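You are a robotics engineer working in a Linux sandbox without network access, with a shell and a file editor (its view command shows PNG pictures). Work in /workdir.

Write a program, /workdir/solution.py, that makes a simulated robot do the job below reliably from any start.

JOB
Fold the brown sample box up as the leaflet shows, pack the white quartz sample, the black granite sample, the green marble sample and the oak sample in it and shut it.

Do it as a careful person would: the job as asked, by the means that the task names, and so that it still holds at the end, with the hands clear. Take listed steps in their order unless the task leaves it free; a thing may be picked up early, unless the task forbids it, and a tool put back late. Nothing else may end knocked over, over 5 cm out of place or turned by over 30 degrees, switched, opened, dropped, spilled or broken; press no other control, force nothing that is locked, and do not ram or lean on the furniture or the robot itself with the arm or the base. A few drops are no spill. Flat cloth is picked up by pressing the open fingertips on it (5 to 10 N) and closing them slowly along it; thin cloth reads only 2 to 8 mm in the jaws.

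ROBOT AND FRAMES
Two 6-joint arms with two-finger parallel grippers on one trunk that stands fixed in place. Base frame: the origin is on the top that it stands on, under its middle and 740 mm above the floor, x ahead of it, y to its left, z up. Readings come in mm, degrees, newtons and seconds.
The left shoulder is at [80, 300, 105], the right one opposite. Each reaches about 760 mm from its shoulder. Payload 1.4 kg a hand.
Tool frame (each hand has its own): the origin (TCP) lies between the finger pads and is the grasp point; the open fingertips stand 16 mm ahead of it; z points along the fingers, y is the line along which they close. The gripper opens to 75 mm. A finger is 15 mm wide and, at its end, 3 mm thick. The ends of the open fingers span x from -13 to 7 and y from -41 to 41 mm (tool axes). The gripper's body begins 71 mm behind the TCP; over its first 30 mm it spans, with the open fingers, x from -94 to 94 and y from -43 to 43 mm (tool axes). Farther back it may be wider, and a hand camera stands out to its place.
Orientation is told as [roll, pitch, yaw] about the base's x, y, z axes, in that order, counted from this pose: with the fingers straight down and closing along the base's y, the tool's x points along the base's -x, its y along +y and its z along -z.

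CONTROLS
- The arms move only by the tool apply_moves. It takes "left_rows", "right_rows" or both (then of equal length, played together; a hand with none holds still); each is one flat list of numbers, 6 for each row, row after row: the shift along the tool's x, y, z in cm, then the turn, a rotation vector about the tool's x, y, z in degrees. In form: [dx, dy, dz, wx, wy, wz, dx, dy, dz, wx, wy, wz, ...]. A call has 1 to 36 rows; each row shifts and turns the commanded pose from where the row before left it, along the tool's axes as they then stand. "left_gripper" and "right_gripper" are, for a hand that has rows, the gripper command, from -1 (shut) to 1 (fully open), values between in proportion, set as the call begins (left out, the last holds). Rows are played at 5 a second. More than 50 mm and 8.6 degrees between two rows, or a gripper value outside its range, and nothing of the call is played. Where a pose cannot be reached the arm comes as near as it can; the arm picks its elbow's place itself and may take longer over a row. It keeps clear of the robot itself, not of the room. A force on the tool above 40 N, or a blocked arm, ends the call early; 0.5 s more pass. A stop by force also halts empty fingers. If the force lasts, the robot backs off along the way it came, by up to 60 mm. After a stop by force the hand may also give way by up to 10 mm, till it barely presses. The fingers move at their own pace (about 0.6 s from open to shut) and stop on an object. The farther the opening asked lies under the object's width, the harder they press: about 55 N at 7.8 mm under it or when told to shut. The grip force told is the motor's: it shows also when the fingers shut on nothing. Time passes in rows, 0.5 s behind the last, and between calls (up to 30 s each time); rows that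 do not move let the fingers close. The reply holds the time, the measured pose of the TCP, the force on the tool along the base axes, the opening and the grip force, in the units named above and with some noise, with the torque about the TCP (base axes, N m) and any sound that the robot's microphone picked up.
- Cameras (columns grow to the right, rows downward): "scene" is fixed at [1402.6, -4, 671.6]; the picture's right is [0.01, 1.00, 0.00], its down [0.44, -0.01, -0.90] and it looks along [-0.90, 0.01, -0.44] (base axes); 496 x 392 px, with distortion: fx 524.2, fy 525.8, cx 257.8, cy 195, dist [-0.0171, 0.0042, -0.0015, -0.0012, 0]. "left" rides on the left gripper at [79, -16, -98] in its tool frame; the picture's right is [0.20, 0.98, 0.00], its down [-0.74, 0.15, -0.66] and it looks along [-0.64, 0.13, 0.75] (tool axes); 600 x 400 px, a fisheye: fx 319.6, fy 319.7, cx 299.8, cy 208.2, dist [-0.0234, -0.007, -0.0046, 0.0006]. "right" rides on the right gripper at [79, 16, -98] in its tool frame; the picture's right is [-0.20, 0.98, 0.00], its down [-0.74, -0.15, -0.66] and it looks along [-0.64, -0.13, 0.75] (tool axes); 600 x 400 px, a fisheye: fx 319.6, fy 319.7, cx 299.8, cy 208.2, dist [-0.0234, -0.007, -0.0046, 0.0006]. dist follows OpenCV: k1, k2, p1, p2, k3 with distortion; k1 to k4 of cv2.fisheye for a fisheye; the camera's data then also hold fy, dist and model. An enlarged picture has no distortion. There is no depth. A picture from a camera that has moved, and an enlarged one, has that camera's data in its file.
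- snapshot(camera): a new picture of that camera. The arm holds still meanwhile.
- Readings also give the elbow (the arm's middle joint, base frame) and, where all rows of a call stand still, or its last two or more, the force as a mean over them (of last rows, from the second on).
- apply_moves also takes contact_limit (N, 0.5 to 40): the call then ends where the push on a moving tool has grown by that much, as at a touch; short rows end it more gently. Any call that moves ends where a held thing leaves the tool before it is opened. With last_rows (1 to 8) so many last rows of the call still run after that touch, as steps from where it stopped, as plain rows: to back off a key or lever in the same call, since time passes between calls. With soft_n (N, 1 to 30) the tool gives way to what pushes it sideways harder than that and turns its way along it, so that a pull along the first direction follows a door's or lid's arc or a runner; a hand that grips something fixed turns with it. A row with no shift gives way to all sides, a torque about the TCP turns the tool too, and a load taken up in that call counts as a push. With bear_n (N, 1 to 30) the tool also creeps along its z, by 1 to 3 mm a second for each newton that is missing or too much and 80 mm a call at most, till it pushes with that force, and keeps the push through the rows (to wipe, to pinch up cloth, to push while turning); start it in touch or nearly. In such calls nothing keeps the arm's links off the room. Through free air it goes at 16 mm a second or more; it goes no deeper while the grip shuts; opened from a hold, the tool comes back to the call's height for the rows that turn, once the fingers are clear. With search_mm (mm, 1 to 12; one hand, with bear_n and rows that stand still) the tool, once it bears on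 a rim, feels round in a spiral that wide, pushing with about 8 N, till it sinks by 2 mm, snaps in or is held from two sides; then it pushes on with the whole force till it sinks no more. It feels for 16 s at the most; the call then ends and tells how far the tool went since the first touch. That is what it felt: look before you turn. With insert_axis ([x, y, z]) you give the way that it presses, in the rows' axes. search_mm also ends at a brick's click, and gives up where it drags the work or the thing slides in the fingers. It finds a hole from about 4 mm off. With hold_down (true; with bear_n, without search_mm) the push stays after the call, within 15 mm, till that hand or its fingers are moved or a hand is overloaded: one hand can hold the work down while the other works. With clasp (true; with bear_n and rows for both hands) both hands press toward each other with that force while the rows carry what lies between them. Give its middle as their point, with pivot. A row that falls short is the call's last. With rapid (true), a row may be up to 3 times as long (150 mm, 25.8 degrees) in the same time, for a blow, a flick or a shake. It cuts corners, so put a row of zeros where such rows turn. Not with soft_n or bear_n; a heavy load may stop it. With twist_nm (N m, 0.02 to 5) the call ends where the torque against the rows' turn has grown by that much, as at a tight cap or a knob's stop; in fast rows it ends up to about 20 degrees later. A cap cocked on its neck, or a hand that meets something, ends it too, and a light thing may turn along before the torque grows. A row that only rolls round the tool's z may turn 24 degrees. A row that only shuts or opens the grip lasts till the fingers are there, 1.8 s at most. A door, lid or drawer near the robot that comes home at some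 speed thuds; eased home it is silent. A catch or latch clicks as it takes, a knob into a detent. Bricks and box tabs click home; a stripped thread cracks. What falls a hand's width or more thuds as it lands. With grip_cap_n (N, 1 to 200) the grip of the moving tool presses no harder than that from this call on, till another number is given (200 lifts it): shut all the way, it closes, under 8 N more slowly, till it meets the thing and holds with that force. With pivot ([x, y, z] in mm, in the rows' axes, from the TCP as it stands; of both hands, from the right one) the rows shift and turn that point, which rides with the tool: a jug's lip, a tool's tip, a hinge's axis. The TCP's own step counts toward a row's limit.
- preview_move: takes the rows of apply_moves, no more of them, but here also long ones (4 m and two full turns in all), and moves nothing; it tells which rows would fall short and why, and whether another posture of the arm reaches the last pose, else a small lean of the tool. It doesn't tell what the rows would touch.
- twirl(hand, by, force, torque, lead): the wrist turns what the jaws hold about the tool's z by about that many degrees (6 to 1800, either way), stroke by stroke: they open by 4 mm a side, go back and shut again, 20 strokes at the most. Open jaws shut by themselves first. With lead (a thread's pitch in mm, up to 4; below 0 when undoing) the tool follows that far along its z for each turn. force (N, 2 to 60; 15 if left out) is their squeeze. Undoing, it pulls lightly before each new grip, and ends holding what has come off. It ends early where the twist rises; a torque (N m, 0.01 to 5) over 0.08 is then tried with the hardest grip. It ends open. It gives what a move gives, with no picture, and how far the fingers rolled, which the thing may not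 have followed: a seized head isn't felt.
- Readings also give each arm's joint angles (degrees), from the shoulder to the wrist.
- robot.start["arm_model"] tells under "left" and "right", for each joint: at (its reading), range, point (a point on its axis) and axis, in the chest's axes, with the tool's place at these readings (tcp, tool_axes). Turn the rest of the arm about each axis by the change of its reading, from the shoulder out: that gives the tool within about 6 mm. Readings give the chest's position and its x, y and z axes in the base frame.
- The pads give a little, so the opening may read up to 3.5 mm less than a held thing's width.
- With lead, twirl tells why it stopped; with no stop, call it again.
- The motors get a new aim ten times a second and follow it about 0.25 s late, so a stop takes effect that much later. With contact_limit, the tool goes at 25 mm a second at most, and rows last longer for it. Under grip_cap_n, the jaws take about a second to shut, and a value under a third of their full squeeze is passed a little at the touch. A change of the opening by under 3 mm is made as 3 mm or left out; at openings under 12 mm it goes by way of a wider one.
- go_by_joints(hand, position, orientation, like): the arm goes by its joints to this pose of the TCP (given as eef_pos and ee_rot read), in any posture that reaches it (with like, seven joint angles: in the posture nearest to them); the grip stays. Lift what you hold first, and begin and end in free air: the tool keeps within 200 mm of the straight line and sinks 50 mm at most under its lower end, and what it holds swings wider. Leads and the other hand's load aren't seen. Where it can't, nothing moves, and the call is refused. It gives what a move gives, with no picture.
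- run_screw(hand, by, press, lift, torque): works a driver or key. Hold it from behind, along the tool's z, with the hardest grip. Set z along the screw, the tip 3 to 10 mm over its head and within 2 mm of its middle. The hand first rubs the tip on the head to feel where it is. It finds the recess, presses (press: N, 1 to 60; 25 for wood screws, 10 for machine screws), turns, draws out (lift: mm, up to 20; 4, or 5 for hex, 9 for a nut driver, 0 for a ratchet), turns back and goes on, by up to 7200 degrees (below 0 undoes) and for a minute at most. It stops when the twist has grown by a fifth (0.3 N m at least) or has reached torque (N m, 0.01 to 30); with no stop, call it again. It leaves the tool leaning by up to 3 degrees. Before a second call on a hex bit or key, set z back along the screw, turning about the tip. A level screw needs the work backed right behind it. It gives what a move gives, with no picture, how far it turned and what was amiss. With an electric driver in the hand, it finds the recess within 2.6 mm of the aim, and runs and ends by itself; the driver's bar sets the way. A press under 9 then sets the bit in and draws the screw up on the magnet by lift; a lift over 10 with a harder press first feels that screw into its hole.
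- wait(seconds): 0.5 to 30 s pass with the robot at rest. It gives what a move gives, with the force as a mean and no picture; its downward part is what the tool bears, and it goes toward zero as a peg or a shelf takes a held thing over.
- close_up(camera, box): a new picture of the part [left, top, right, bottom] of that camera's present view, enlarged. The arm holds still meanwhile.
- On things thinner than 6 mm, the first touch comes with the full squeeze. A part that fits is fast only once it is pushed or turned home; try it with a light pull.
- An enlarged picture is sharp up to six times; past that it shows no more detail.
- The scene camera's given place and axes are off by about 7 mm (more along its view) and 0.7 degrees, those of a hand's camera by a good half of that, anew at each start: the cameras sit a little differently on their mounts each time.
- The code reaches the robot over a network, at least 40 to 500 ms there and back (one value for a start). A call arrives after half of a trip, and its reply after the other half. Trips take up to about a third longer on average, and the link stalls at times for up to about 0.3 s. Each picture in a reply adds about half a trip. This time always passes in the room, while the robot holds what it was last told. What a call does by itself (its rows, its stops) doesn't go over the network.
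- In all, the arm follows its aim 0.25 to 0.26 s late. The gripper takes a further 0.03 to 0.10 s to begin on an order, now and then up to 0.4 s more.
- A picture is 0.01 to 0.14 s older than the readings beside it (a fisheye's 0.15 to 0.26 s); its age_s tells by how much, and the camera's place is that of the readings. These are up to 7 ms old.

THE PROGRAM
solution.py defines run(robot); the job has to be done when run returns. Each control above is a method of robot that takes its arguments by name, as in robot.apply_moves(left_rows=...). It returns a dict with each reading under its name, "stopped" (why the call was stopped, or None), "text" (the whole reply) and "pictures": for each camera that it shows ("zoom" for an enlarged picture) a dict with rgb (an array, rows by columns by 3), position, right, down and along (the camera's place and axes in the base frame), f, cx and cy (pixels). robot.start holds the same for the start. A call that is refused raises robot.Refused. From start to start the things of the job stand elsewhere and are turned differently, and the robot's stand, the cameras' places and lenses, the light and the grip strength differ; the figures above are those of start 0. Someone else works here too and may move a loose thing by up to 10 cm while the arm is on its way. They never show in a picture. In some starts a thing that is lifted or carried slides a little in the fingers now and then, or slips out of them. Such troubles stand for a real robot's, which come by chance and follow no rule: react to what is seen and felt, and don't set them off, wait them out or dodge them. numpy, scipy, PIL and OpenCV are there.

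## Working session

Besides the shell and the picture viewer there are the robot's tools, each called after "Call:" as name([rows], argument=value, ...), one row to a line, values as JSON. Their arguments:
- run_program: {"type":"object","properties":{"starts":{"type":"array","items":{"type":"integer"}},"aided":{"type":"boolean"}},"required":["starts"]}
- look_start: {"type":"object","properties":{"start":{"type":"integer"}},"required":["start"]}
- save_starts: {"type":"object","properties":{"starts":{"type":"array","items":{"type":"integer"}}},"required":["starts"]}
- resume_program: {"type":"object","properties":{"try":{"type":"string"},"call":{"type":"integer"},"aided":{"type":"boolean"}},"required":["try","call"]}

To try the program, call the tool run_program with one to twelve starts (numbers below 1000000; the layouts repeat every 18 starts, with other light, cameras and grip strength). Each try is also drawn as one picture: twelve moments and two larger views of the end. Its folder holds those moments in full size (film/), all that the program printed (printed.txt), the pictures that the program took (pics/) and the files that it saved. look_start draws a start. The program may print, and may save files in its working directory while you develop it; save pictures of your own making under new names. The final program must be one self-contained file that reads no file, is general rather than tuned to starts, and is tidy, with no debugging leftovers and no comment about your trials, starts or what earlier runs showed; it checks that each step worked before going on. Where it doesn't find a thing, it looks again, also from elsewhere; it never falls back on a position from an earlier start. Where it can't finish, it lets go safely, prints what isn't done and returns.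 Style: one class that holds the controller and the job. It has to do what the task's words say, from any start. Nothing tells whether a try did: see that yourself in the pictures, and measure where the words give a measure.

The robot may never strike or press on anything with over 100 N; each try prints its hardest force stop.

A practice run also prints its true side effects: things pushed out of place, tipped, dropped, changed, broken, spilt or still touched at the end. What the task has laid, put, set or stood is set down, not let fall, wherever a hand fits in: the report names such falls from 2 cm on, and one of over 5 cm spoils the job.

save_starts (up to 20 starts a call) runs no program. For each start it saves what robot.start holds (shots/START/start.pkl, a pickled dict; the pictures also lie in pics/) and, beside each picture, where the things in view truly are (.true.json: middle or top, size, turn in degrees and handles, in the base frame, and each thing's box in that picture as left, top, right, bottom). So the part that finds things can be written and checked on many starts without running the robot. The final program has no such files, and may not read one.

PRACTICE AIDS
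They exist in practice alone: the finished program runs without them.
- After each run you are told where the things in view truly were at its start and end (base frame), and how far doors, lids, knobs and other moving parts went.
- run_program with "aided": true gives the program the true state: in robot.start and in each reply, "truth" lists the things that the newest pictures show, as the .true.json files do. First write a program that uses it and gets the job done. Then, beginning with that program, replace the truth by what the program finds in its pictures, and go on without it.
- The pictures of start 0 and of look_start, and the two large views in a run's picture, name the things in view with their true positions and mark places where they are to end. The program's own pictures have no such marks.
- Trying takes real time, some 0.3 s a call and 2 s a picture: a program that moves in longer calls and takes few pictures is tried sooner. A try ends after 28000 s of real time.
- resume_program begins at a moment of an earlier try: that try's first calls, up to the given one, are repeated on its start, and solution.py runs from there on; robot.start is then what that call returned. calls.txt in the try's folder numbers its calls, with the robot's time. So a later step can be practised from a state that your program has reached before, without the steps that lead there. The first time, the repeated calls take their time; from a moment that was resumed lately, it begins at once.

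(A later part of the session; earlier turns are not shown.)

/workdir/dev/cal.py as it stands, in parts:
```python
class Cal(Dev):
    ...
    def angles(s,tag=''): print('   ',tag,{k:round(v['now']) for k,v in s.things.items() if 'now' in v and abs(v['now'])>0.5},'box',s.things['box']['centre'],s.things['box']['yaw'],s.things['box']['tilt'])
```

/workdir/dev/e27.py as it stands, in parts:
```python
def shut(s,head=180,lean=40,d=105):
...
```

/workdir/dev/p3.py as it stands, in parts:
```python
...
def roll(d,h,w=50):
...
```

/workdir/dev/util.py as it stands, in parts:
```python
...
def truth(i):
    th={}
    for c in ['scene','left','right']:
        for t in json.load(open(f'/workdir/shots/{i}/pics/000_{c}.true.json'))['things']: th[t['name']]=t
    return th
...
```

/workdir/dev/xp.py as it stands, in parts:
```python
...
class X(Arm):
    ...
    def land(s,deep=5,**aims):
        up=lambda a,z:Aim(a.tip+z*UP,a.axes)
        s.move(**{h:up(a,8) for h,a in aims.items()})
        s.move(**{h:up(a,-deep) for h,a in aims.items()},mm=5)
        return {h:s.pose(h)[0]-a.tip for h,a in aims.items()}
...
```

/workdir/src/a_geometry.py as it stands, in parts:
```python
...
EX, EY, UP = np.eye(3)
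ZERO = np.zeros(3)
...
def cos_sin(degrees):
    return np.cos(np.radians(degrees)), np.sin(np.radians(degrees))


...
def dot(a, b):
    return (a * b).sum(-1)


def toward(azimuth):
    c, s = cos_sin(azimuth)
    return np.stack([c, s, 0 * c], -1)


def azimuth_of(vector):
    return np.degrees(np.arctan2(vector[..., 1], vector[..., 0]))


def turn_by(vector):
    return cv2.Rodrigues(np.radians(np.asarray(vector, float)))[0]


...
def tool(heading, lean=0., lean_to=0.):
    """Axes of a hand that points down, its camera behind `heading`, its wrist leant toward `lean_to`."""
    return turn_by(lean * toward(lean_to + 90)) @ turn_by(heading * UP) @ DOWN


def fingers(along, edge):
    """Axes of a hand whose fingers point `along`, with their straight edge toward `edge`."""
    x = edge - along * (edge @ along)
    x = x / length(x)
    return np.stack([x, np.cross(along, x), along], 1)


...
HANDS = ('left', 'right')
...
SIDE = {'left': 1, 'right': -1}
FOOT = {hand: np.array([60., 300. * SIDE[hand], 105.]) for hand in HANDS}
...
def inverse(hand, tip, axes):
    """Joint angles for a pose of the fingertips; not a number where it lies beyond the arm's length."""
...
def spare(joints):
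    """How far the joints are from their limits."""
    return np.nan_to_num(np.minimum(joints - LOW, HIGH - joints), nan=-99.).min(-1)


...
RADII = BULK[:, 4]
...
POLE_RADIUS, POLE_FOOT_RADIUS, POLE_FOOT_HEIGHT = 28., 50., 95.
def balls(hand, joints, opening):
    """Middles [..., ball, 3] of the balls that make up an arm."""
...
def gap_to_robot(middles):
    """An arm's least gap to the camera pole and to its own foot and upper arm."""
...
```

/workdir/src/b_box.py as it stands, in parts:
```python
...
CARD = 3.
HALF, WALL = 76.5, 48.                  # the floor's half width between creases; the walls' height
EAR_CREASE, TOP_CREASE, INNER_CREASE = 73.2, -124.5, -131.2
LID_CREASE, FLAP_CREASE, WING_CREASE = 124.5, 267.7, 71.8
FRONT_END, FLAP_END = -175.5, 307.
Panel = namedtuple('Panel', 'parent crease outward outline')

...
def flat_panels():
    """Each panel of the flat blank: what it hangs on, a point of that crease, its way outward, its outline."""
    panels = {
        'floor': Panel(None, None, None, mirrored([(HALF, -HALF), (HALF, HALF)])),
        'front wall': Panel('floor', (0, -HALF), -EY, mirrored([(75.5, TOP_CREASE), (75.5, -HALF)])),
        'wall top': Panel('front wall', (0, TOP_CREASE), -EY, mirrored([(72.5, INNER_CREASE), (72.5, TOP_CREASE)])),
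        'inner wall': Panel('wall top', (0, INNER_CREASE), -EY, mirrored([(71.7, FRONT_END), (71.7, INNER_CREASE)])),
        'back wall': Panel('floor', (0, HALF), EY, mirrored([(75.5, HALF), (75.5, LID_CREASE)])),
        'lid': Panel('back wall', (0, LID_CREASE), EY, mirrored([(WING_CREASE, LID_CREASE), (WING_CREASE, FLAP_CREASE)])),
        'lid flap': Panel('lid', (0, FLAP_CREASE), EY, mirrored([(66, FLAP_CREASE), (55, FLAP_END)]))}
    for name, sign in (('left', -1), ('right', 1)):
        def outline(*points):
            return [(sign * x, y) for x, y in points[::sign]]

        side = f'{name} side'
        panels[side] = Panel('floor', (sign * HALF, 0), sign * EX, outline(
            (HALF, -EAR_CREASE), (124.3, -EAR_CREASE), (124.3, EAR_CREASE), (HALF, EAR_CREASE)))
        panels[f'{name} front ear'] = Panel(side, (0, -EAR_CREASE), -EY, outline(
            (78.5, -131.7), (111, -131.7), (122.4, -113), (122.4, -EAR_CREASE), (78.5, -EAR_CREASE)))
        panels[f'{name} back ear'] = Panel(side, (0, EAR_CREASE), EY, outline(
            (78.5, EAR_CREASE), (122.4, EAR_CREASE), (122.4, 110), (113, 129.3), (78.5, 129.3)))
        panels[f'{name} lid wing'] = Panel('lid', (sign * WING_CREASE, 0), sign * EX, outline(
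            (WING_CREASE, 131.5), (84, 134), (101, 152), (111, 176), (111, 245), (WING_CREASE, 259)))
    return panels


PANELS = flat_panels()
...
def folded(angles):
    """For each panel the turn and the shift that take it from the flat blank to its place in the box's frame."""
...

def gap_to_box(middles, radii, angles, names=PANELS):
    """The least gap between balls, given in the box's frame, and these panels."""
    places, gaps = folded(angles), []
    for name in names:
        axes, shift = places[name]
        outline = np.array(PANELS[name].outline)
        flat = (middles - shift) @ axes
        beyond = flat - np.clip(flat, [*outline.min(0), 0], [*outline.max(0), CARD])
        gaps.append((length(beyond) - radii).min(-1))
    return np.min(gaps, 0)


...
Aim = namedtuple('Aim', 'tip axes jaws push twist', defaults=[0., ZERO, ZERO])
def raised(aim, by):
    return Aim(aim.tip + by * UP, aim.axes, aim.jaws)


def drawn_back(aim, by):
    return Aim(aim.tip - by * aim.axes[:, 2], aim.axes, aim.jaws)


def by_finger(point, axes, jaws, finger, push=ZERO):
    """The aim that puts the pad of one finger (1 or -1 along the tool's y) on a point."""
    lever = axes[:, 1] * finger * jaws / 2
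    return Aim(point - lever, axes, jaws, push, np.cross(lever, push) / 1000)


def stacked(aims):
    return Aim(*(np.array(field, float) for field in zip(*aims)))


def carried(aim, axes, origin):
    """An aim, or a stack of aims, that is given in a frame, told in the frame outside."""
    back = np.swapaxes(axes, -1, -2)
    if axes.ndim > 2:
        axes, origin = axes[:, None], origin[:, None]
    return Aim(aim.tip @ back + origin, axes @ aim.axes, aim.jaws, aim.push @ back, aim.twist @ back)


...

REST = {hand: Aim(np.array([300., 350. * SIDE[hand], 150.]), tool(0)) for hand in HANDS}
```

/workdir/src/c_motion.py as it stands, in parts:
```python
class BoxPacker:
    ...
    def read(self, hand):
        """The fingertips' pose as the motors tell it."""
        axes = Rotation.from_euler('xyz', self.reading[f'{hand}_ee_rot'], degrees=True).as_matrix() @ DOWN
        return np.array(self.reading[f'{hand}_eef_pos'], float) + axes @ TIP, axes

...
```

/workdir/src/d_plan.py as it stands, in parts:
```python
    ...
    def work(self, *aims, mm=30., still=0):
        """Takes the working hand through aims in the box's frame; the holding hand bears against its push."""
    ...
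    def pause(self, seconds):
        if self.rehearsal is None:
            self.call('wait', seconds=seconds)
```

View /workdir/pics/tmp.png

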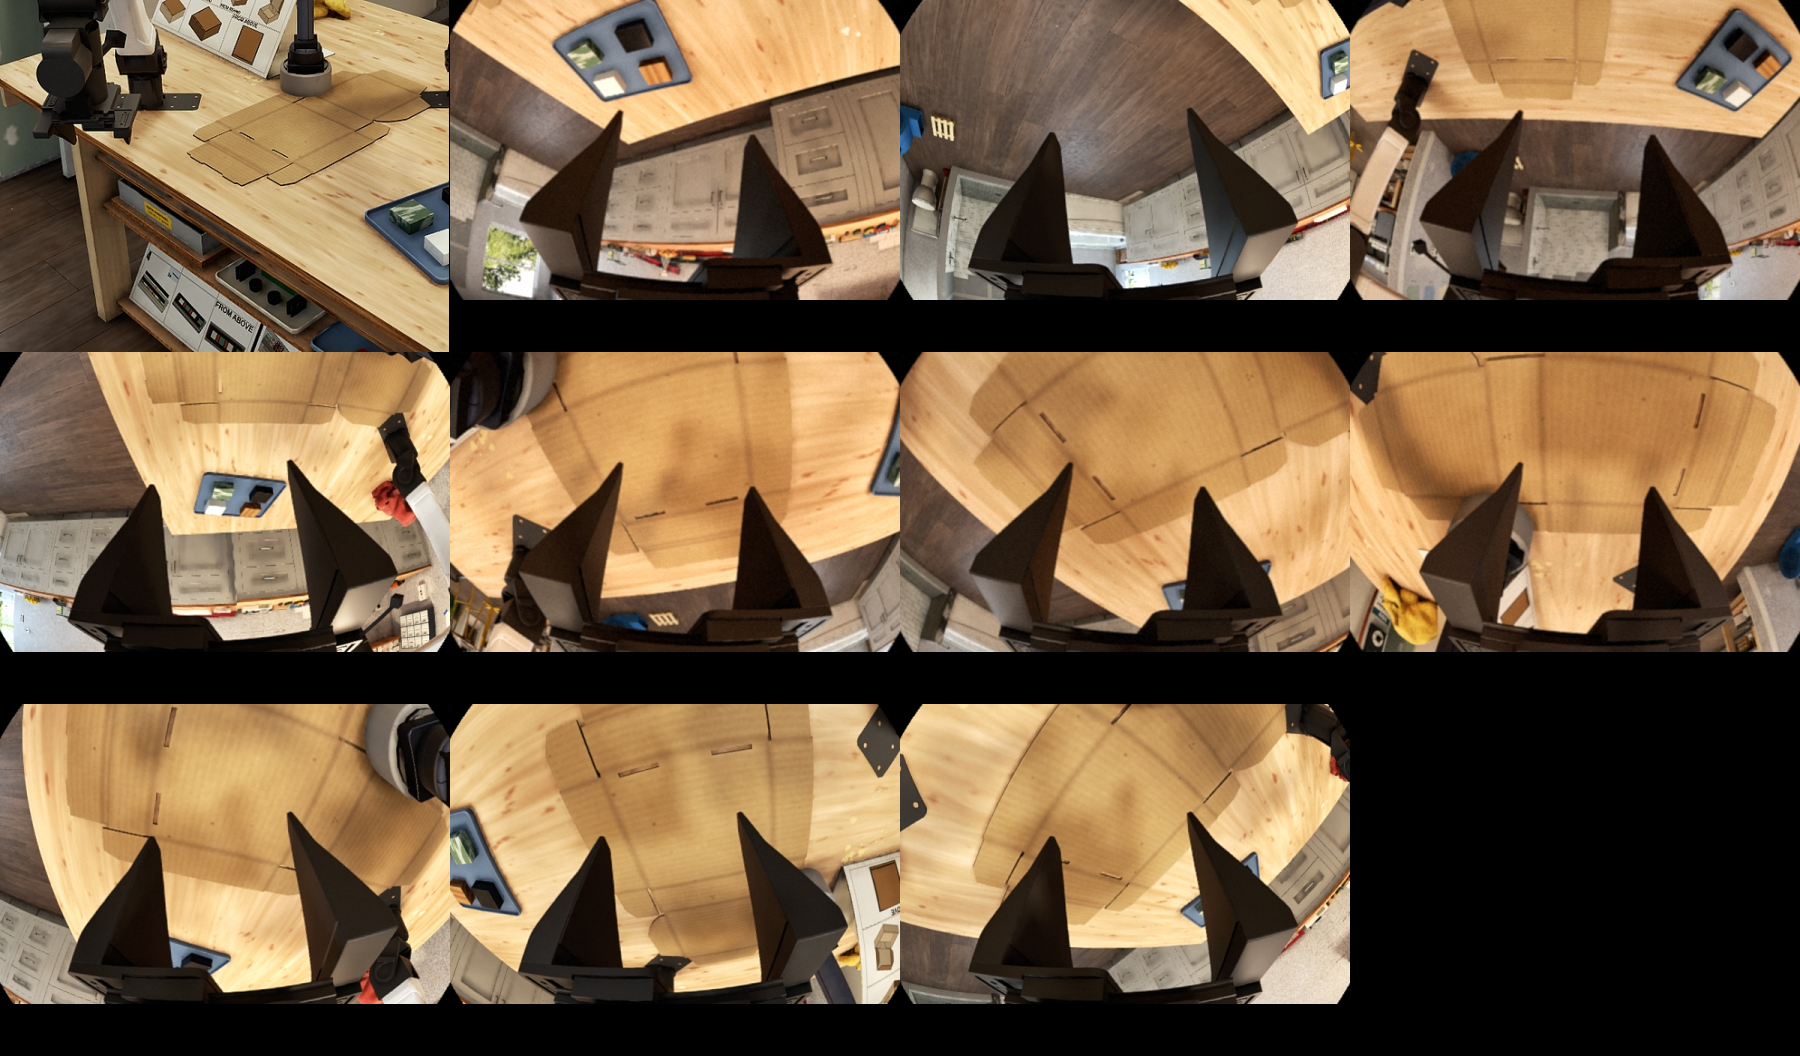

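```bash
cd /workdir; for r in 048 059; do d=$(ls -d runs/$r* | tail -1); echo "=== $d"; grep -v '^STATE' $d/solution.py | awk '/^def run/{f=1} f' | cut -c1-220 | tail -12;  cut -c1-150 $d/printed.txt | grep -v '^LIMIT' | grep -v '^left_\|^right_' | head -75; done
```

```text
=== runs/048_start6
def run(robot):
    d=Y(robot); d.hide=('LFE','RFE','IW','WT','LS','RS','FW','LBE','RBE')
    d.do(d.shift_box,[dict(w,to=(400,-40,110)) for w in WALL_STYLES]); fake(d,(400,-40,110))
    d.do(d.raise_back,WALL_STYLES); fake(d,back_wall=44)
    d.do(d.shift_box,[dict(w,to=(405,-25,145)) for w in WALL_STYLES]); fake(d,(405,-25,145)); d.zoom(); d.look(); d.mark('raised')
    H=lambda:d.presses([(0,-45),(0,-10)],leans=(0,30))
    for sx,e in ((-1,142),(1,150)):
        d.do(d.fold_wing,[dict(sx=sx,rise=r,tau=15,end=e) for r in (44,60)],H())
    d.zoom(); d.look(); d.mark('wings')
    d.do(d.fold_flap,[dict(way=w,tau=t,low=4,end=112) for w in (1,-1) for t in (0,20)],H()); d.zoom(); d.look(); d.mark('flap')
    d.do(d.pinch_flap,[dict(way=w,tau=t) for w in (1,-1) for t in (0,20)],H()); d.zoom(); d.look(); d.mark('pinched')
DO shift_box left {'way': 1, 'lean': 35, 'to': (400, -40, 110)} room 51
slid    l 75,-101,22 e-3,-0,-1 F1,0,1 op9 |  | 398 -43 2 109 0 
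DO raise_back left {'way': 1, 'lean': 50} room 14
grip    l 15,-74,24 e-0,-1,2 F-1,-0,-1 op9 |  | 398 -43 2 109 0 
tilt    l 14,-56,73 e-1,0,4 F-1,-1,-1 op9 | BW=14 | 393 -46 28 109 18 
tilt    l 12,-13,124 e-3,1,6 F-1,-1,-1 op9 | BW=42 | 376 -54 55 109 43 
tilt    l 13,101,154 e-2,2,7 F0,-0,-1 op9 | BW=88 lid=2 | 328 -73 80 108 90 
down    l 14,-74,24 e-1,-1,3 F-0,0,-1 op9 | BW=38 lid=2 | 398 -45 2 109 0 
off     l 14,-74,69 e-1,-1,-3 F1,0,1 op36 | BW=38 lid=2 | 398 -45 2 109 0 
DO shift_box left {'way': 1, 'lean': 20, 'to': (405, -25, 145)} room 52
slid    l 73,-61,21 e1,2,-2 F0,-0,1 op9 | BW=38 | 403 -25 2 145 0 
MARK raised 239
DO fold_wing right {'sx': -1, 'rise': 44, 'tau': 15, 'end': 142} room 40
at      r -96,196,93 e-1,1,1 F0,-1,-1 op40 | BW=38 | 403 -25 2 145 0 
grip    r -95,196,92 e-0,1,-1 F0,-1,0 op2 | BW=38 lid=-5 | 403 -25 2 145 0 
roll    r -75,169,119 e-4,1,-3 F0,0,2 op2 | BW=38 lid=-3 LLW=89 | 403 -25 2 145 0 
roll    r -61,172,118 e-4,0,-0 F1,-0,1 op2 | BW=38 lid=-2 LLW=130 | 403 -25 2 145 0 
roll    r -58,175,116 e-4,1,0 F1,-0,1 op2 | BW=38 lid=-2 LLW=141 flap=-8 | 403 -25 2 145 0 
held    r -58,175,116 e-4,1,0 F1,-0,1 op2 | BW=38 lid=-2 LLW=141 flap=-8 | 403 -25 2 145 0 
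open    r -75,183,109 e-4,2,-2 F1,-1,1 op24 | BW=38 lid=-3 LLW=84 | 402 -25 2 145 0 
off     r -72,215,153 e-1,-1,-1 F0,0,1 op24 | BW=38 lid=-3 LLW=84 | 402 -25 2 145 0 
DO fold_wing right {'sx': 1, 'rise': 44, 'tau': 15, 'end': 150} room 27
at      r 95,194,97 e0,1,2 F-2,-5,-2 op40 | BW=40 lid=-3 LLW=84 | 402 -25 2 145 0 
grip    r 95,194,96 e0,1,1 F-1,-3,-2 op2 | BW=40 LLW=84 | 402 -25 2 145 0 
roll    r 71,165,122 e-0,-2,-2 F1,1,2 op2 | BW=40 RLW=89 LLW=84 | 402 -25 2 145 0 
roll    r 55,169,119 e-2,-1,-0 F1,-0,0 op2 | BW=40 RLW=130 LLW=84 flap=-2 | 403 -27 2 146 0 
roll    r 49,178,114 e-3,4,-1 F2,-3,-1 op2 | BW=40 lid=-4 RLW=142 LLW=84 flap=-14 | 403 -26 3 146 1 
held    r 50,178,114 e-2,3,-1 F2,-3,-1 op2 | BW=40 lid=-4 RLW=143 LLW=84 flap=-13 | 403 -26 3 145 1 
open    r 70,179,112 e-1,0,-1 F1,0,1 op24 | BW=40 lid=-3 RLW=85 LLW=84 | 403 -27 2 145 0 
off     r 71,212,157 e0,-0,-0 F-0,0,0 op24 | BW=40 lid=-3 RLW=85 LLW=84 | 403 -27 2 145 0 
MARK wings 280
DO fold_flap right {'way': -1, 'tau': 0, 'low': 4, 'end': 112} room 20
at      r 5,237,131 e0,-1,2 F-0,-0,-1 op40 | BW=40 lid=-3 RLW=85 LLW=84 | 403 -27 2 145 0 
grip    r 5,237,131 e-0,-1,2 F0,-1,-1 op2 | BW=40 RLW=85 LLW=84 flap=-2 | 403 -27 2 145 0 
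roll    r 7,259,83 e2,1,2 F-0,0,-2 op2 | BW=40 RLW=85 LLW=84 flap=56 | 403 -26 2 145 0 
roll    r 9,267,49 e4,5,2 F-1,0,-1 op2 | BW=40 RLW=85 LLW=84 flap=92 | 403 -27 2 145 0 
roll    r 10,268,35 e5,7,5 F-1,0,-2 op2 | BW=40 RLW=85 LLW=84 flap=109 | 403 -27 2 145 0 
held    r 10,267,35 e5,7,5 F-1,0,-2 op2 | BW=40 RLW=85 LLW=84 flap=109 | 403 -26 2 145 0 
open    r 6,259,84 e1,1,2 F-0,-1,-2 op44 | BW=40 RLW=85 LLW=84 flap=58 | 403 -26 2 145 0 
off     r 7,248,173 e2,-1,-2 F-0,1,2 op44 | BW=22 RLW=85 LLW=84 flap=58 | 403 -26 2 145 0 
MARK flap 300
DO pinch_flap right {'way': -1, 'tau': 20} room -20
=== runs/059_start6
        d.angles['back wall']=0; H=d.presses([(-sx*40,200),(-sx*40,150),(0,135),(-sx*40,110)],leans=(0,20,35)); d.look()
        d.do(d.push_wing,[dict(sx=sx,head=h,lean=l,to=0) for h in (0,90,180,270) for l in (0,15,25)],H,hands=["right"]); print(d.lasthold)
    d.do(d.shift_box,[dict(w,to=(385,-50,115)) for w in WALL_STYLES]); fake(d,(385,-50,115))
    d.do(d.raise_back,WALL_STYLES); fake(d,back_wall=40)
    d.do(d.shift_box,[dict(w,to=(375,-25,145)) for w in WALL_STYLES]); fake(d,(375,-25,145)); d.zoom(); d.look(); d.mark('raised')
    for n,p in zip(('white quartz sample','black granite sample','green marble sample','oak sample'),((-30,30),(30,30),(-30,-22),(30,-22))): d.pack(n,p)
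    d.rest(); d.zoom(); d.look(); d.mark('packed')
    close(d)
def close(d):
    room,_,h,st,aims=d.choose(d.shut,[dict(lean=l) for l in (36,45)],None); print(room,h,st); d.worker=h
    d.travel(h,d.in_room(Aim(*(f[0] for f in aims)))); P=d.shut(**st); d.zoom((0,0,50),130); d.look(); d.mark('ajar'); fake(d,back_wall=90,lid=70)
    if d.angles['lid']>60: tuck(d,P,h,OTHER[h])
DO push_wing right {'sx': -1, 'head': 180, 'lean': 0, 'to': 0} room 42
push    r -55,206,22 e-3,1,0 F2,-0,-2 op0 | LS=91 RS=91 BW=11 RLW=84 LLW=142 flap=58 | 402 -28 17 145 11 
push    r -49,206,5 e-4,1,-2 F0,-0,-5 op0 | LS=91 RS=91 BW=11 RLW=84 LLW=172 flap=58 | 402 -28 17 145 11 
off     r -82,206,60 e0,1,0 F0,-0,-0 op0 | LS=91 RS=91 BW=11 RLW=84 LLW=98 flap=58 | 402 -28 17 145 11 
(array([ 40., 110.,   2.]), array([-0.2,  0.2, -0.9]))
DO push_wing right {'sx': 1, 'head': 0, 'lean': 15, 'to': 0} room 23
push    r 58,205,20 e6,0,-2 F-4,-1,-3 op0 | LS=91 RS=91 BW=13 RLW=147 LLW=98 flap=58 | 402 -28 19 145 13 
push    r 53,205,7 e8,0,0 F-4,-1,-10 op0 | LS=91 RS=91 BW=13 RLW=172 LLW=98 flap=58 | 402 -28 19 145 13 
off     r 85,206,60 e3,1,-0 F-1,-1,-1 op0 | LS=91 RS=91 BW=13 RLW=99 LLW=98 flap=58 | 402 -28 19 145 13 
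(array([-40., 110.,   2.]), array([-0.2,  0.2, -0.9]))
DO shift_box left {'way': 1, 'lean': 20, 'to': (385, -50, 115)} room 71
slid    l -23,-42,24 e-0,-1,1 F-0,0,-0 op9 | LS=91 RS=91 BW=15 RLW=99 LLW=98 flap=58 | 387 -48 3 116 1 
DO raise_back left {'way': 1, 'lean': 50} room 5
grip    l 14,-73,25 e-1,-0,3 F-1,0,-1 op9 | LS=91 RS=91 BW=15 RLW=99 LLW=98 flap=58 | 387 -49 2 116 0 
tilt    l 12,-57,72 e-3,-0,4 F-0,-0,-0 op9 | LS=91 RS=91 BW=19 RLW=99 LLW=98 flap=58 | 384 -52 26 116 19 
tilt    l 12,-14,124 e-3,0,6 F0,-0,-0 op9 | LS=91 RS=91 BW=44 RLW=99 LLW=98 flap=58 | 369 -62 55 116 44 
tilt    l 14,100,153 e-1,1,7 F0,-0,-1 op9 | LS=91 RS=91 BW=88 RLW=99 LLW=98 flap=58 | 323 -86 79 116 90 
down    l 14,-73,25 e-1,0,4 F-1,-0,-1 op9 | LS=91 RS=91 BW=38 RLW=99 LLW=98 flap=58 | 387 -50 2 116 0 
off     l 16,-72,68 e1,1,-4 F1,0,1 op36 | LS=91 RS=91 BW=38 RLW=99 LLW=98 flap=58 | 387 -50 2 116 0 
DO shift_box left {'way': 1, 'lean': 20, 'to': (375, -25, 145)} room 71
slid    l 75,-56,23 e-1,0,-0 F0,-0,0 op9 | LS=91 RS=91 BW=38 RLW=99 LLW=98 flap=58 | 377 -28 2 145 0 
MARK raised 353
PACK white quartz sample left 1.6494430537042017 [1, 2, 24, np.float64(1.8831476845680672)]
44.3
put     l -28,32,12 e2,2,6 F-1,0,-2 op44 | LS=91 RS=91 BW=38 RLW=99 LLW=98 flap=58 | 376 -28 1 144 0 
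[-28.1  30.2  13. ] -270.0
PACK black granite sample left 12.889310670890687 [1, 3, 0, np.float64(4.296436890296896)]
44.3
put     l 30,30,11 e0,0,5 F-1,1,-2 op44 | LS=91 RS=91 BW=38 RLW=99 LLW=98 flap=58 | 376 -28 1 144 0 
[30.6 25.9 13. ] -180.0
PACK green marble sample left 15.215088002887292 [1, 2, 12, np.float64(5.738362667629097)]
44.3
put     l -27,-22,10 e3,0,4 F-1,-0,-1 op44 | LS=91 RS=91 BW=38 RLW=99 LLW=98 flap=58 | 376 -28 1 144 0 
[-26.6 -23.   13. ] -270.0
PACK oak sample left 15.21508800288742 [1, 2, 12, np.float64(5.73836266762914)]
44.0
put     l 30,-19,23 e-0,3,16 F-2,0,-7 op44 | LS=91 RS=91 BW=38 RLW=99 LLW=98 flap=58 | 376 -28 1 144 0 
[ 31.1 -20.7  13. ] -270.0
MARK packed 391
43.22786408916474 right {'lean': 36}
under   r -0,229,105 e-0,0,2 F0,-2,-2 op0 | LS=91 RS=91 BW=38 RLW=99 LLW=98 flap=58 | 376 -28 2 144 0 
up      r 1,82,166 e1,3,-2 F0,-1,-0 op0 | LS=91 RS=91 BW=86 lid=5 RLW=99 LLW=98 flap=58 | 376 -28 2 144 0 
shut    r 2,31,139 e2,5,-3 F-0,-1,-1 op0 | LS=91 RS=91 BW=91 lid=28 RLW=99 LLW=98 flap=58 | 376 -28 2 144 0 
shut    r 2,3,117 e2,6,-2 F-0,-1,-1 op0 | LS=91 RS=91 BW=91 lid=48 RLW=99 LLW=98 flap=58 | 376 -27 2 144 0 
shut    r 2,-16,85 e2,5,-3 F-0,-1,-1 op0 | LS=91 RS=91 BW=91 lid=69 RLW=99 LLW=98 flap=58 | 376 -27 2 144 0 
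MARK ajar 399
TUCK 43.086422409929575 [225, 50, -60, 30]
ready   r 1,-15,85 e2,5,-2 F-0,-1,-1 op0 | l 31,-97,104 e1,1,1 F-0,0,-0 op0 | LS=91 RS=91 BW=91 lid=69 RLW=99 LLW=98 flap=58 | 376 -27 2 144 0 
tuck    r 1,-16,85 e2,5,-2 F-0,-1,-1 op0 | l 31,-82,83 e1,0,-1 F-0,-0,0 op0 | LS=91 RS=91 BW=91 lid=69 RLW=99 LLW=98 flap=58 | 376 -27 2 144 0 
tuck    r 1,-16,85 e2,5,-2 F-0,-1,-1 op0 | l 31,-74,76 e1,2,-0 F-0,1,-1 op0 | LS=91 RS=91 BW=91 lid=73 RLW=99 LLW=98 flap=74 | 376 -27 2 144 0 
tuck    r 2,-14,84 e2,6,-3 F-0,-1,-1 op0 | l 33,-60,70 e3,4,-1 F-0,2,0 op0 | LS=91 RS=91 BW=91 lid=75 RLW=99 LLW=98 flap=95 | 375 -30 2 146 0 
down    r 2,-17,74 e2,9,1 F0,-3,-4 op0 | l 33,-61,58 e3,6,1 F-0,3,0 op0 | LS=91 RS=91 BW=91 lid=80 RLW=99 LLW=98 flap=97 | 374 -31 2 147 0 
out     r 1,-19,67 e1,8,-2 F0,-2,-3 op0 | l 32,-94,64 e2,3,2 F-0,-0,-0 op0 | LS=91 RS=91 BW=91 lid=84 RLW=98 LLW=98 flap=92 | 374 -31 2 147 0 
press   r 2,-22,54 e2,6,-7 F-0,-2,-2 op0 | LS=91 RS=91 BW=91 lid=91 RLW=98 LLW=98 flap=89 | 374 -31 2 147 0 
press   r 1,-23,45 e1,6,-7 F-0,-1,-3 op0 | LS=91 RS=91 BW=91 lid=94 RLW=98 LLW=98 flap=85 | 374 -31 2 147 0 
press   r 1,-22,44 e1,7,-8 F-0,-1,-6 op0 | LS=91 RS=91 BW=91 lid=95 RLW=98 LLW=98 flap=85 | 374 -31 2 147 0 
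off     r 0,-29,108 e0,-0,-3 F-0,1,1 op0 | LS=91 RS=91 BW=91 lid=95 RLW=98 LLW=98 flap=85 | 374 -31 2 147 0 
later   r 0,-29,110 e0,-0,-2 F-0,0,1 op0 | LS=91 RS=91 BW=91 lid=95 RLW=98 LLW=98 flap=85 | 374 -31 2 147 0 
```

```bash
cd /workdir; cp -r src src_old; git mv 2>/dev/null; mv src/c_motion.py src/d_motion.py; mv src/d_plan.py src/f_plan.py; python3 - <<'E'
import sys,json; sys.path.insert(0,'dev')
from util import truth
import numpy as np
g={}; exec(open('src/a_geometry.py').read()+open('src/b_box.py').read(),g); globals().update(g)
np.set_printoptions(precision=0,suppress=True)
for r,z,l in ((230,240,22),(200,250,20),(220,230,20),(220,220,12),(200,200,5),(230,250,25)):
    a=Aim(FOOT['left']*[1,1,0]+r*toward(0)+z*UP,tool(0,l,180),75.); q=inverse('left',a.tip,a.axes); m=balls('left',q,75.)
    print(r,z,l,q,spare(q),'minx',(m[:,0]-RADII).min().round(),'maxx',(m[:,0]+RADII).max().round(), gap_to_robot(m).round())
for i in (0,5,13):
    print(i,{k:{a:b for a,b in v.items() if a in('centre','top','size','yaw')} for k,v in truth(i).items() if 'now' not in v})
E
```

```text
230 240 22 [  0. -14.  86.  86.  -0.  -0.] 2.2959286870865157 minx -28.0 maxx 362.0 67.0
200 250 20 [  0. -16.  85.  92.  -0.  -0.] -3.766519338924482 minx -43.0 maxx 339.0 54.0
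220 230 20 [  0. -15.  89.  86.  -0.  -0.] 2.0912065567531357 minx -31.0 maxx 359.0 62.0
220 220 12 [ 0. -8. 86. 91. -0. -0.] -2.8722905523234203 minx -1.0 maxx 388.0 56.0
200 200 5 [ 0. -8. 90. 93. -0. -0.] -4.726821440229074 minx 2.0 maxx 392.0 45.0
230 250 25 [  0. -16.  86.  85.  -0.  -0.] 2.970294784424624 minx -38.0 maxx 351.0 70.0
0 {'brown sample box': {'centre': [181.0, -24.0, 2.0], 'size': [153.0, 153.0, 3.0], 'yaw': 44.0}, 'white quartz sample': {'centre': [527.0, 187.0, 14.0], 'size': [45.0, 45.0, 20.0], 'yaw': -154.0}, 'brown sample box inside': {'top': [179.0, -23.0, 3.0], 'size': [126.0, 116.0], 'yaw': 44.0}, 'black granite sample': {'centre': [410.0, 230.0, 14.0], 'size': [45.0, 45.0, 20.0], 'yaw': -154.0}, 'green marble sample': {'centre': [458.0, 147.0, 14.0], 'size': [45.0, 45.0, 20.0], 'yaw': -146.0}, 'oak sample': {'centre': [479.0, 270.0, 14.0], 'size': [45.0, 45.0, 19.0], 'yaw': -153.0}, 'blue sample tray': {'centre': [469.0, 209.0, 6.0], 'size': [180.0, 200.0, 11.0], 'yaw': -150.0}}
5 {'brown sample box': {'centre': [244.0, 43.0, 2.0], 'size': [153.0, 153.0, 3.0], 'yaw': -115.0}, 'white quartz sample': {'centre': [189.0, -234.0, 14.0], 'size': [45.0, 45.0, 20.0], 'yaw': 24.0}, 'black granite sample': {'centre': [305.0, -282.0, 14.0], 'size': [45.0, 45.0, 20.0], 'yaw': 24.0}, 'green marble sample': {'centre': [260.0, -197.0, 14.0], 'size': [45.0, 45.0, 20.0], 'yaw': 32.0}, 'oak sample': {'centre': [234.0, -319.0, 14.0], 'size': [45.0, 45.0, 19.0], 'yaw': 25.0}, 'box leaflet': {'centre': [354.0, 428.0, 133.0], 'size': [420.0, 193.0, 265.0], 'yaw': -85.0}, 'blue sample tray': {'centre': [247.0, -258.0, 6.0], 'size': [180.0, 200.0, 11.0], 'yaw': 28.0}, 'red t-shirt': {'centre': [670.0, -331.0, 34.0]}}
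13 {'brown sample box': {'centre': [174.0, -13.0, 2.0], 'size': [153.0, 153.0, 3.0], 'yaw': -3.0}, 'white quartz sample': {'centre': [231.0, -370.0, 14.0], 'size': [45.0, 45.0, 20.0], 'yaw': 7.0}, 'brown sample box inside': {'top': [174.0, -12.0, 3.0], 'size': [126.0, 116.0], 'yaw': -3.0}, 'black granite sample': {'centre': [327.0, -448.0, 14.0], 'size': [45.0, 45.0, 20.0], 'yaw': 7.0}, 'green marble sample': {'centre': [309.0, -354.0, 14.0], 'size': [45.0, 45.0, 20.0], 'yaw': 15.0}, 'oak sample': {'centre': [249.0, -464.0, 14.0], 'size': [45.0, 45.0, 19.0], 'yaw': 8.0}, 'box leaflet': {'centre': [427.0, 208.0, 133.0], 'size': [420.0, 193.0, 265.0], 'yaw': -96.0}, 'blue sample tray': {'centre': [279.0, -409.0, 6.0], 'size': [180.0, 200.0, 11.0], 'yaw': 11.0}}
```

```bash
cd /workdir; python3 - <<'E'
s=open('src/b_box.py').read()
s=s[:s.index('REST = {hand')]
s=s.replace('''def gap_to_box(middles, radii, angles, names=PANELS):''','''def card_points(angles):
    """Points spread over the card: where they lie on the flat blank, and where they are in the box's frame."""
    flat, places = [], folded(angles)
    for name, panel in PANELS.items():
        corners = np.array([(x, y, CARD / 2) for x, y in panel.outline])
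        flat.append(np.vstack([corners, (corners + np.roll(corners, 1, 0)) / 2, corners.mean(0)]))
    return np.vstack(flat), np.vstack([points @ places[name][0].T + places[name][1] for name, points in zip(PANELS, flat)])


def on_lid(back, lid):
    """For these angles of the back wall and the lid: the middle of the lid's crease, and the ways along and into it."""
    c, s = cos_sin(back)
    origin = np.array([0, HALF + WALL * c, CARD / 2 + WALL * s])
    c, s = cos_sin(back + lid)
    return origin, np.array([0, c, s]), np.array([0, -s, c])


def gap_to_box(middles, radii, angles, names=PANELS):''')
s=s.replace('''def stacked(aims):
    return Aim(*(np.array(field, float) for field in zip(*aims)))
''','''def across(point, outward, flip):
    """Makes aims for jaws that close across a crease, by the place of one finger's pad (1: the outer finger)."""
    azimuth = azimuth_of(outward)

    def aim(far, high, jaws, lean=0., push=(0, 0), finger=1):
        return by_finger(point + far * outward + high * UP, tool(azimuth + 90 * flip, lean, azimuth), jaws,
                         -flip * finger, push[0] * outward + push[1] * UP)
    return aim


def stacked(aims):
    return Aim(*(np.array(field, float) for field in zip(*aims)))


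def picked(aims, index):
    return Aim(*(field[index] for field in aims))
''')
s=s.replace('''    back = np.swapaxes(axes, -1, -2)
    if axes.ndim > 2:
        axes, origin = axes[:, None], origin[:, None]
    return Aim(aim.tip @ back + origin, axes @ aim.axes, aim.jaws, aim.push @ back, aim.twist @ back)
''','''    def turned(vectors):
        return dot(axes, vectors[..., None, :])

    return Aim(turned(aim.tip) + origin, axes @ aim.axes, aim.jaws, turned(aim.push), turned(aim.twist))
''').replace('''"""An aim, or a stack of aims, that is given in a frame, told in the frame outside."""''','''"""Aims that are given in a frame, told in the frame outside."""''')
s+='''def drawn_in(hand, outward):
    """A hand held high and near its foot, swung outward by this angle."""
    azimuth = SIDE[hand] * outward
    return Aim(FOOT[hand] * [1, 1, 0] + 235 * toward(azimuth) + 235 * UP, tool(azimuth, 24, azimuth + 180), 75.)


REST = {hand: drawn_in(hand, 25) for hand in HANDS}

# ------------------------------------------------------------------------------------ the table

CELL = 10.
CELLS = np.stack(np.meshgrid(np.arange(-300, 901, CELL), np.arange(-800, 801, CELL), 0., indexing='ij'), -1)[:, :, 0]
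LOW_THINGS, TALL_THINGS = 30., 280.                           # how high they are taken to be
MOUNTS = np.array([(0, 0, POLE_FOOT_RADIUS)] + [(60, side * y, radius) for side in (1, -1) for y, radius in ((300, 56), (225, 45))])
PLACES = np.stack(np.meshgrid(np.arange(140, 501, 20.), np.arange(-300, 301, 20.), np.arange(-180, 180, 10.), indexing='ij'), -1)


def distances_to(cells):
    """For each cell of the table's map, how far it is from the marked cells; below zero within them."""
    if not cells.any():
        return np.full(cells.shape, 999.)
    return CELL * (ndimage.distance_transform_edt(~cells) - ndimage.distance_transform_edt(cells) + cells - .5)


def looked_up(field, points):
    index = ((points[..., :2] - CELLS[0, 0, :2]) / CELL + .5).astype(int)
    return field[index[..., 0].clip(0, field.shape[0] - 1), index[..., 1].clip(0, field.shape[1] - 1)]
'''
open('src/b_box.py','w').write(s)
E
cat > src/g_fold.py <<'E'

    # -------------------------------------------------------------------------------- the manoeuvres
    # They are written in the box's frame. A style is one way to hold the hand for them.

    def pry_up(self, at, force, stiffness):
        """Bends a flat strip up by the friction of a pad on its edge, so that a fingertip gets under it."""
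        self.work(at(WALL + 7, 65, 40, 4.5))
        self.land(at(WALL + 7, 0, 40, 4.5))
        self.work(at(WALL + 7, 0, 40, 4.5, (0, -3)), at(WALL - 2, 0, 40, 4.5, (-7, -4)), at(WALL - 4, 0, 40, 4.5, (-force, -6)))
        for angle in (17, 37):
            self.work(swept(at, WALL - 4, angle, 4.5 - angle / 3, force, min(5.3, angle * stiffness)), mm=4)
        self.work(at(WALL - 4, 13, 40, 0, (-3, 0)), at(WALL + 7, 13, 40, 4.5), mm=8)

    def get_under(self, at):
        self.work(at(WALL + 7, -3, 40, 10), mm=6)
        self.work(at(WALL + 7, 0, 40, 10, (0, -2)), at(WALL - 2, 0, 40, 10, (-6, -2)))

    def fold_side(self, sign, flip):
        at = across(sign * HALF * EX, sign * EX, flip)
        if self.angles[f'{NAME[sign]} side'] < 40:
            self.pry_up(at, 15, .26)
            self.get_under(at)
            self.work(at(WALL - 4, 0, 40, 10, (-11, -2)))
            for angle, force in ((25, 11), (45, 8), (60, 5)):
                self.work(swept(at, WALL - 4, angle, 10 - angle / 6, force, 5.3), mm=4)
        else:
            self.work(at(45, 80, 16))
            self.work(at(45, 30, 16))
        self.work(at(13, 37, 16, 0, (-5, 0)), at(-10, 36, 16, 4, (-4, -1)), at(-29, 30, 16, 8, (-4.5, -2)), mm=6)
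        self.pause(8)
        self.work(at(-26, 40, 16, 8), at(20, 60, 16, 4), at(30, 80, 16))

    def fold_ear(self, sign, end, flip):
        """Sweeps an ear round with one finger, then pinches it toward its side wall, which sets its crease."""
        crease, out, on, axes = np.array([sign * HALF, end * EAR_CREASE, 30.]), sign * EX, end * EY, tool(90 * flip)
        lead, finger = 24 if axes[:, 0] @ on > 0 else 6, -np.sign(axes[:, 1] @ out)

        def at(x, y, jaws, push=ZERO):
            return by_finger(crease + out * x + on * (y + lead), axes, jaws, finger, push)

        def round_at(angle):
            c, s = cos_sin(angle)
            return at(12 - 40 * s, 36 * c + 1.5, 55, -1.5 * (out * c + on * s) * np.clip(angle / 30, 0, 1))

        first = min(self.angles[f'{NAME[sign]} {END[end]} ear'] - 32, 40)
        self.work(raised(round_at(first), 50))
        self.work(*map(round_at, np.linspace(first, 135, 12)), mm=10)
        self.work(at(-22, -38, 24), mm=10, still=2)
        if end > 0:
            self.work(at(-5, -40, 8)._replace(jaws=5), mm=10, still=5)
        self.work(at(-26, -25, 45), raised(at(-26, -25, 45), 50), mm=12)

    def raise_front(self, flip):
        strip, wall = across((TOP_CREASE + INNER_CREASE) / 2 * EY, -EY, flip), across(-HALF * EY, -EY, flip)
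        self.pry_up(strip, 13, .133)
        self.get_under(strip)
        for angle, force, lift in ((15, 5, 2.2), (30, 4, 2.2), (50, 2.5, 1.5), (70, 1.5, 1.5), (100, 0, 1.5)):
            self.work(swept(wall, 92, angle, 10 - angle / 10, force, lift), mm=8)
        self.work(wall(70, 85, 40), wall(80, 100, 40), mm=15)

    def lock_front(self, flip):
        """Rolls the wall's top over the ears, pinches the inner wall against the front wall and presses its tabs home."""
        at = across(-HALF * EY + 12 * tool(90 * flip - 90)[:, 0], -EY, flip)

        def inner(far, high, jaws=46, push=(0, 0)):
            return at(far, high, jaws, 0, push, -1)

        for _ in range(4):
            self.work(inner(80, 100))
            self.work(inner(78, 55), inner(45, 65, push=(-1, .5)), mm=15)
            self.work(inner(5, 80, push=(-2, 0)), inner(-12, 76, push=(-2, -1)), inner(-25, 65, push=(-2, -2)),
                      inner(-34, 53, push=(-1, -4)), mm=6)
            self.work(inner(-36, 44, push=(0, -6)), inner(-27, 42, push=(1, -7)), inner(-36, 38, push=(0, -7)),
                      inner(-27, 36, push=(1, -7)), inner(-35, 30, push=(1, -6)), mm=5)
            if self.height_reached() < 39:
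                break
            self.work(inner(-25, 60), inner(0, 100), mm=15)
        else:
            return
        self.work(inner(-35, 24, push=(1, -5)), mm=5)
        self.work(inner(-29, 16, 32, (0, -3)), inner(-29, 4, 32, (0, -3)), inner(-29, 8, 32), mm=5)
        for jaws in (26, 22, 19, 16, 12):
            self.work(at(2, 8, jaws), still=2)
        self.work(at(10, 8, 30), still=2)
        self.work(at(10, 80, 30), mm=15)
        top = Aim(np.array([0, -72., WALL]), tool(90 * flip - 90))
        self.work(raised(top, 32), still=2)
        self.work(raised(top, 8), top, mm=8)
        for force in (6, 12, 19):
            self.work(top._replace(push=-force * UP))
        self.work(raised(top, 5), raised(top, 45))

    def raise_back(self, way, lean):
        """Tips the box back by its front wall. That creases the back wall, which then holds the lid up."""
        self.work(raised(on_front(way, lean, 36), 50))
        self.work(on_front(way, lean, 36), mm=15)
        self.work(on_front(way, lean), still=3)
        self.work(*[raised(on_front(way, lean, tilt=tilt), -3) for tilt in range(10, 91, 10)], mm=12)
        self.pause(8)
        self.work(*[raised(on_front(way, lean, tilt=tilt), -1) for tilt in range(75, -1, -15)], mm=15)
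        self.work(on_front(way, lean, 36), still=2)
        self.work(raised(on_front(way, lean, 36), 50))

    def roll_wing(self, sign, slant):
        """Takes a wing of the raised lid between the fingers and rolls it up."""
        back, lid = self.angles['back wall'], self.angles['lid']
        high, (c_slant, s_slant) = max(back, 44 - lid), cos_sin(slant)

        def at(back, angle, jaws=0., twist=0.):
            (origin, along, inward), (c, s) = on_lid(back, lid), cos_sin(angle)
            out = sign * EX * c + inward * s
            return Aim(origin + along * (226 - LID_CREASE) + sign * WING_CREASE * EX + 23 * out,
                       fingers(-along * c_slant - out * s_slant, -out), jaws, ZERO, -sign * twist * along)

        first = np.clip(self.angles[f'{NAME[sign]} lid wing'], 0, 60)
        self.work(drawn_back(at(back, first, 40), 55))
        self.work(at(back, first, 40), mm=15)
        self.work(at(back, first), still=3)
        self.work(at(high, first), *[at(high, angle, twist=.15) for angle in np.linspace(first, 130, 7)[1:]])
        self.pause(3)
        self.work(at(high, 110), at(high, 90), at(back, 76))
        self.work(at(back, 76, 24), still=2)
        self.work(drawn_back(at(back, 76, 24), 55))

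    def roll_flap(self, way, slant):
        """Rolls the lid's flap up. It is left short of square: its spring is what keeps the lid shut."""
        back, lid, (c_slant, s_slant) = self.angles['back wall'], self.angles['lid'], cos_sin(slant)

        def at(back, angle, jaws=0., twist=0.):
            (origin, along, inward), (c, s) = on_lid(back, lid), cos_sin(angle)
            out = along * c + inward * s
            return Aim(origin + along * (FLAP_CREASE - LID_CREASE) + 14 * out - 5 * way * EX,
                       fingers(-out * c_slant - way * EX * s_slant, -way * EX), jaws, ZERO, twist * EX)

        first = np.clip(self.angles['lid flap'], 0, 45)
        self.work(drawn_back(at(back, first, 40), 55))
        self.work(at(back, first, 40), mm=15)
        self.work(at(back, first), still=3)
        self.work(*[at(back + t * (4 - lid - back), first + t * (112 - first), twist=.15) for t in np.linspace(0, 1, 9)[1:]], mm=15)
        self.pause(8)
        self.work(at(9 - lid, 85), at(20 - lid, 65))
        self.work(at(20 - lid, 60, 44), still=2)
        self.work(drawn_back(at(24 - lid, 58, 44), 55))

    def press_wing(self, sign, heading, lean):
        """Presses a wing flat onto the lid, so that it springs back to a little more than square."""
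        axes = tool(heading, lean, 90 - 90 * sign)

        def at(far, high, push=ZERO):
            return Aim(np.array([sign * (WING_CREASE + far), 205, high]), axes, 0., push)

        self.work(at(40, 75))
        self.work(at(40, 22))
        self.work(at(10, 25, -sign * EX), at(-5, 27, -2 * sign * EX), at(-20, 22, -2 * sign * EX - 2 * UP), at(-27, 7, -6 * UP), mm=7)
        self.pause(2)
        self.work(at(-15, 30), at(10, 75), mm=12)

    def put_in(self, slot, heading, lean):
        held = Aim(np.array([*slot, 8.]), tool(heading, lean, heading + 180))
        self.work(raised(held, 62))
        self.work(raised(held, 22), raised(held, 8), raised(held, 3), raised(held, -1.5), mm=15)
        self.work(held._replace(jaws=54), still=2)
        self.work(raised(held, 70)._replace(jaws=54))

    def shut_lid(self, heading, toward_front, x):
        """Bends the flap in while the other hand, which holds the lid ajar, lowers it."""
        axes = tool(heading, 50, toward_front)

        def at(lid, angle, far, force=0., off=0.):
            (origin, along, inward), (c, s) = on_lid(90, lid), cos_sin(angle)
            out, into = along * c + inward * s, inward * c - along * s
            return Aim(origin + along * (FLAP_CREASE - LID_CREASE) + far * out - (4 + off) * into + x * EX, axes, 0., force * into)

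        self.work(at(70, 60, 28, off=25))
        self.work(at(70, 60, 28), at(70, 80, 28, 2), at(70, 106, 28, 3.5), mm=8)
        self.hold_lid(78, 2)
        self.work(at(78, 104, 22, 4), mm=6)
        self.hold_lid(80, 2)
        self.work(at(78, 104, 16, off=30), mm=10)
        self.hold_lid(86, 3)
        self.work(raised(drawn_back(at(78, 104, 16, off=30), 30), 20))
E
python3 - <<'E'
s=open('/workdir/src/b_box.py').read()
s=s.replace('''def stacked(aims):''','''def swept(at, radius, angle, lean, along, lift):
    """The aim of a pad on the edge of a strip at this angle, that pushes along the strip and lifts it."""
    c, s = cos_sin(angle)
    return at(radius * c + 1.5 * s, (radius + 2) * s * (1 - .1 * s ** 2), 40, lean, (-along * c - lift * s, lift * c - along * s))


def on_front(way, lean, jaws=0., tilt=0.):
    """The grip on the locked front wall, with the box tipped back by `tilt`."""
    turn, hinge = turn_by(-tilt * EX), HALF * EY
    return Aim(hinge + turn @ (np.array([15 * way, -73, 22]) - hinge), turn @ tool(90 + 90 * way, lean, 90 - 90 * way), jaws)


def behind_lid(heading, back, lid, far=105., off=2., push=ZERO):
    """The aim of a finger on the lid's outside."""
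    origin, along, inward = on_lid(back, lid)
    return Aim(origin + far * along - off * inward, tool(heading, np.interp(back + lid, [100, 160], [36, 25]), 90), 0., push)


def stacked(aims):''')
s=s.replace("Panel = namedtuple(","NAME, END = {-1: 'left', 1: 'right'}, {-1: 'front', 1: 'back'}\nPanel = namedtuple(")
s=s.replace("for name, sign in (('left', -1), ('right', 1)):","for sign, name in NAME.items():")
open('/workdir/src/b_box.py','w').write(s)
E
```

```text
(no output)
```

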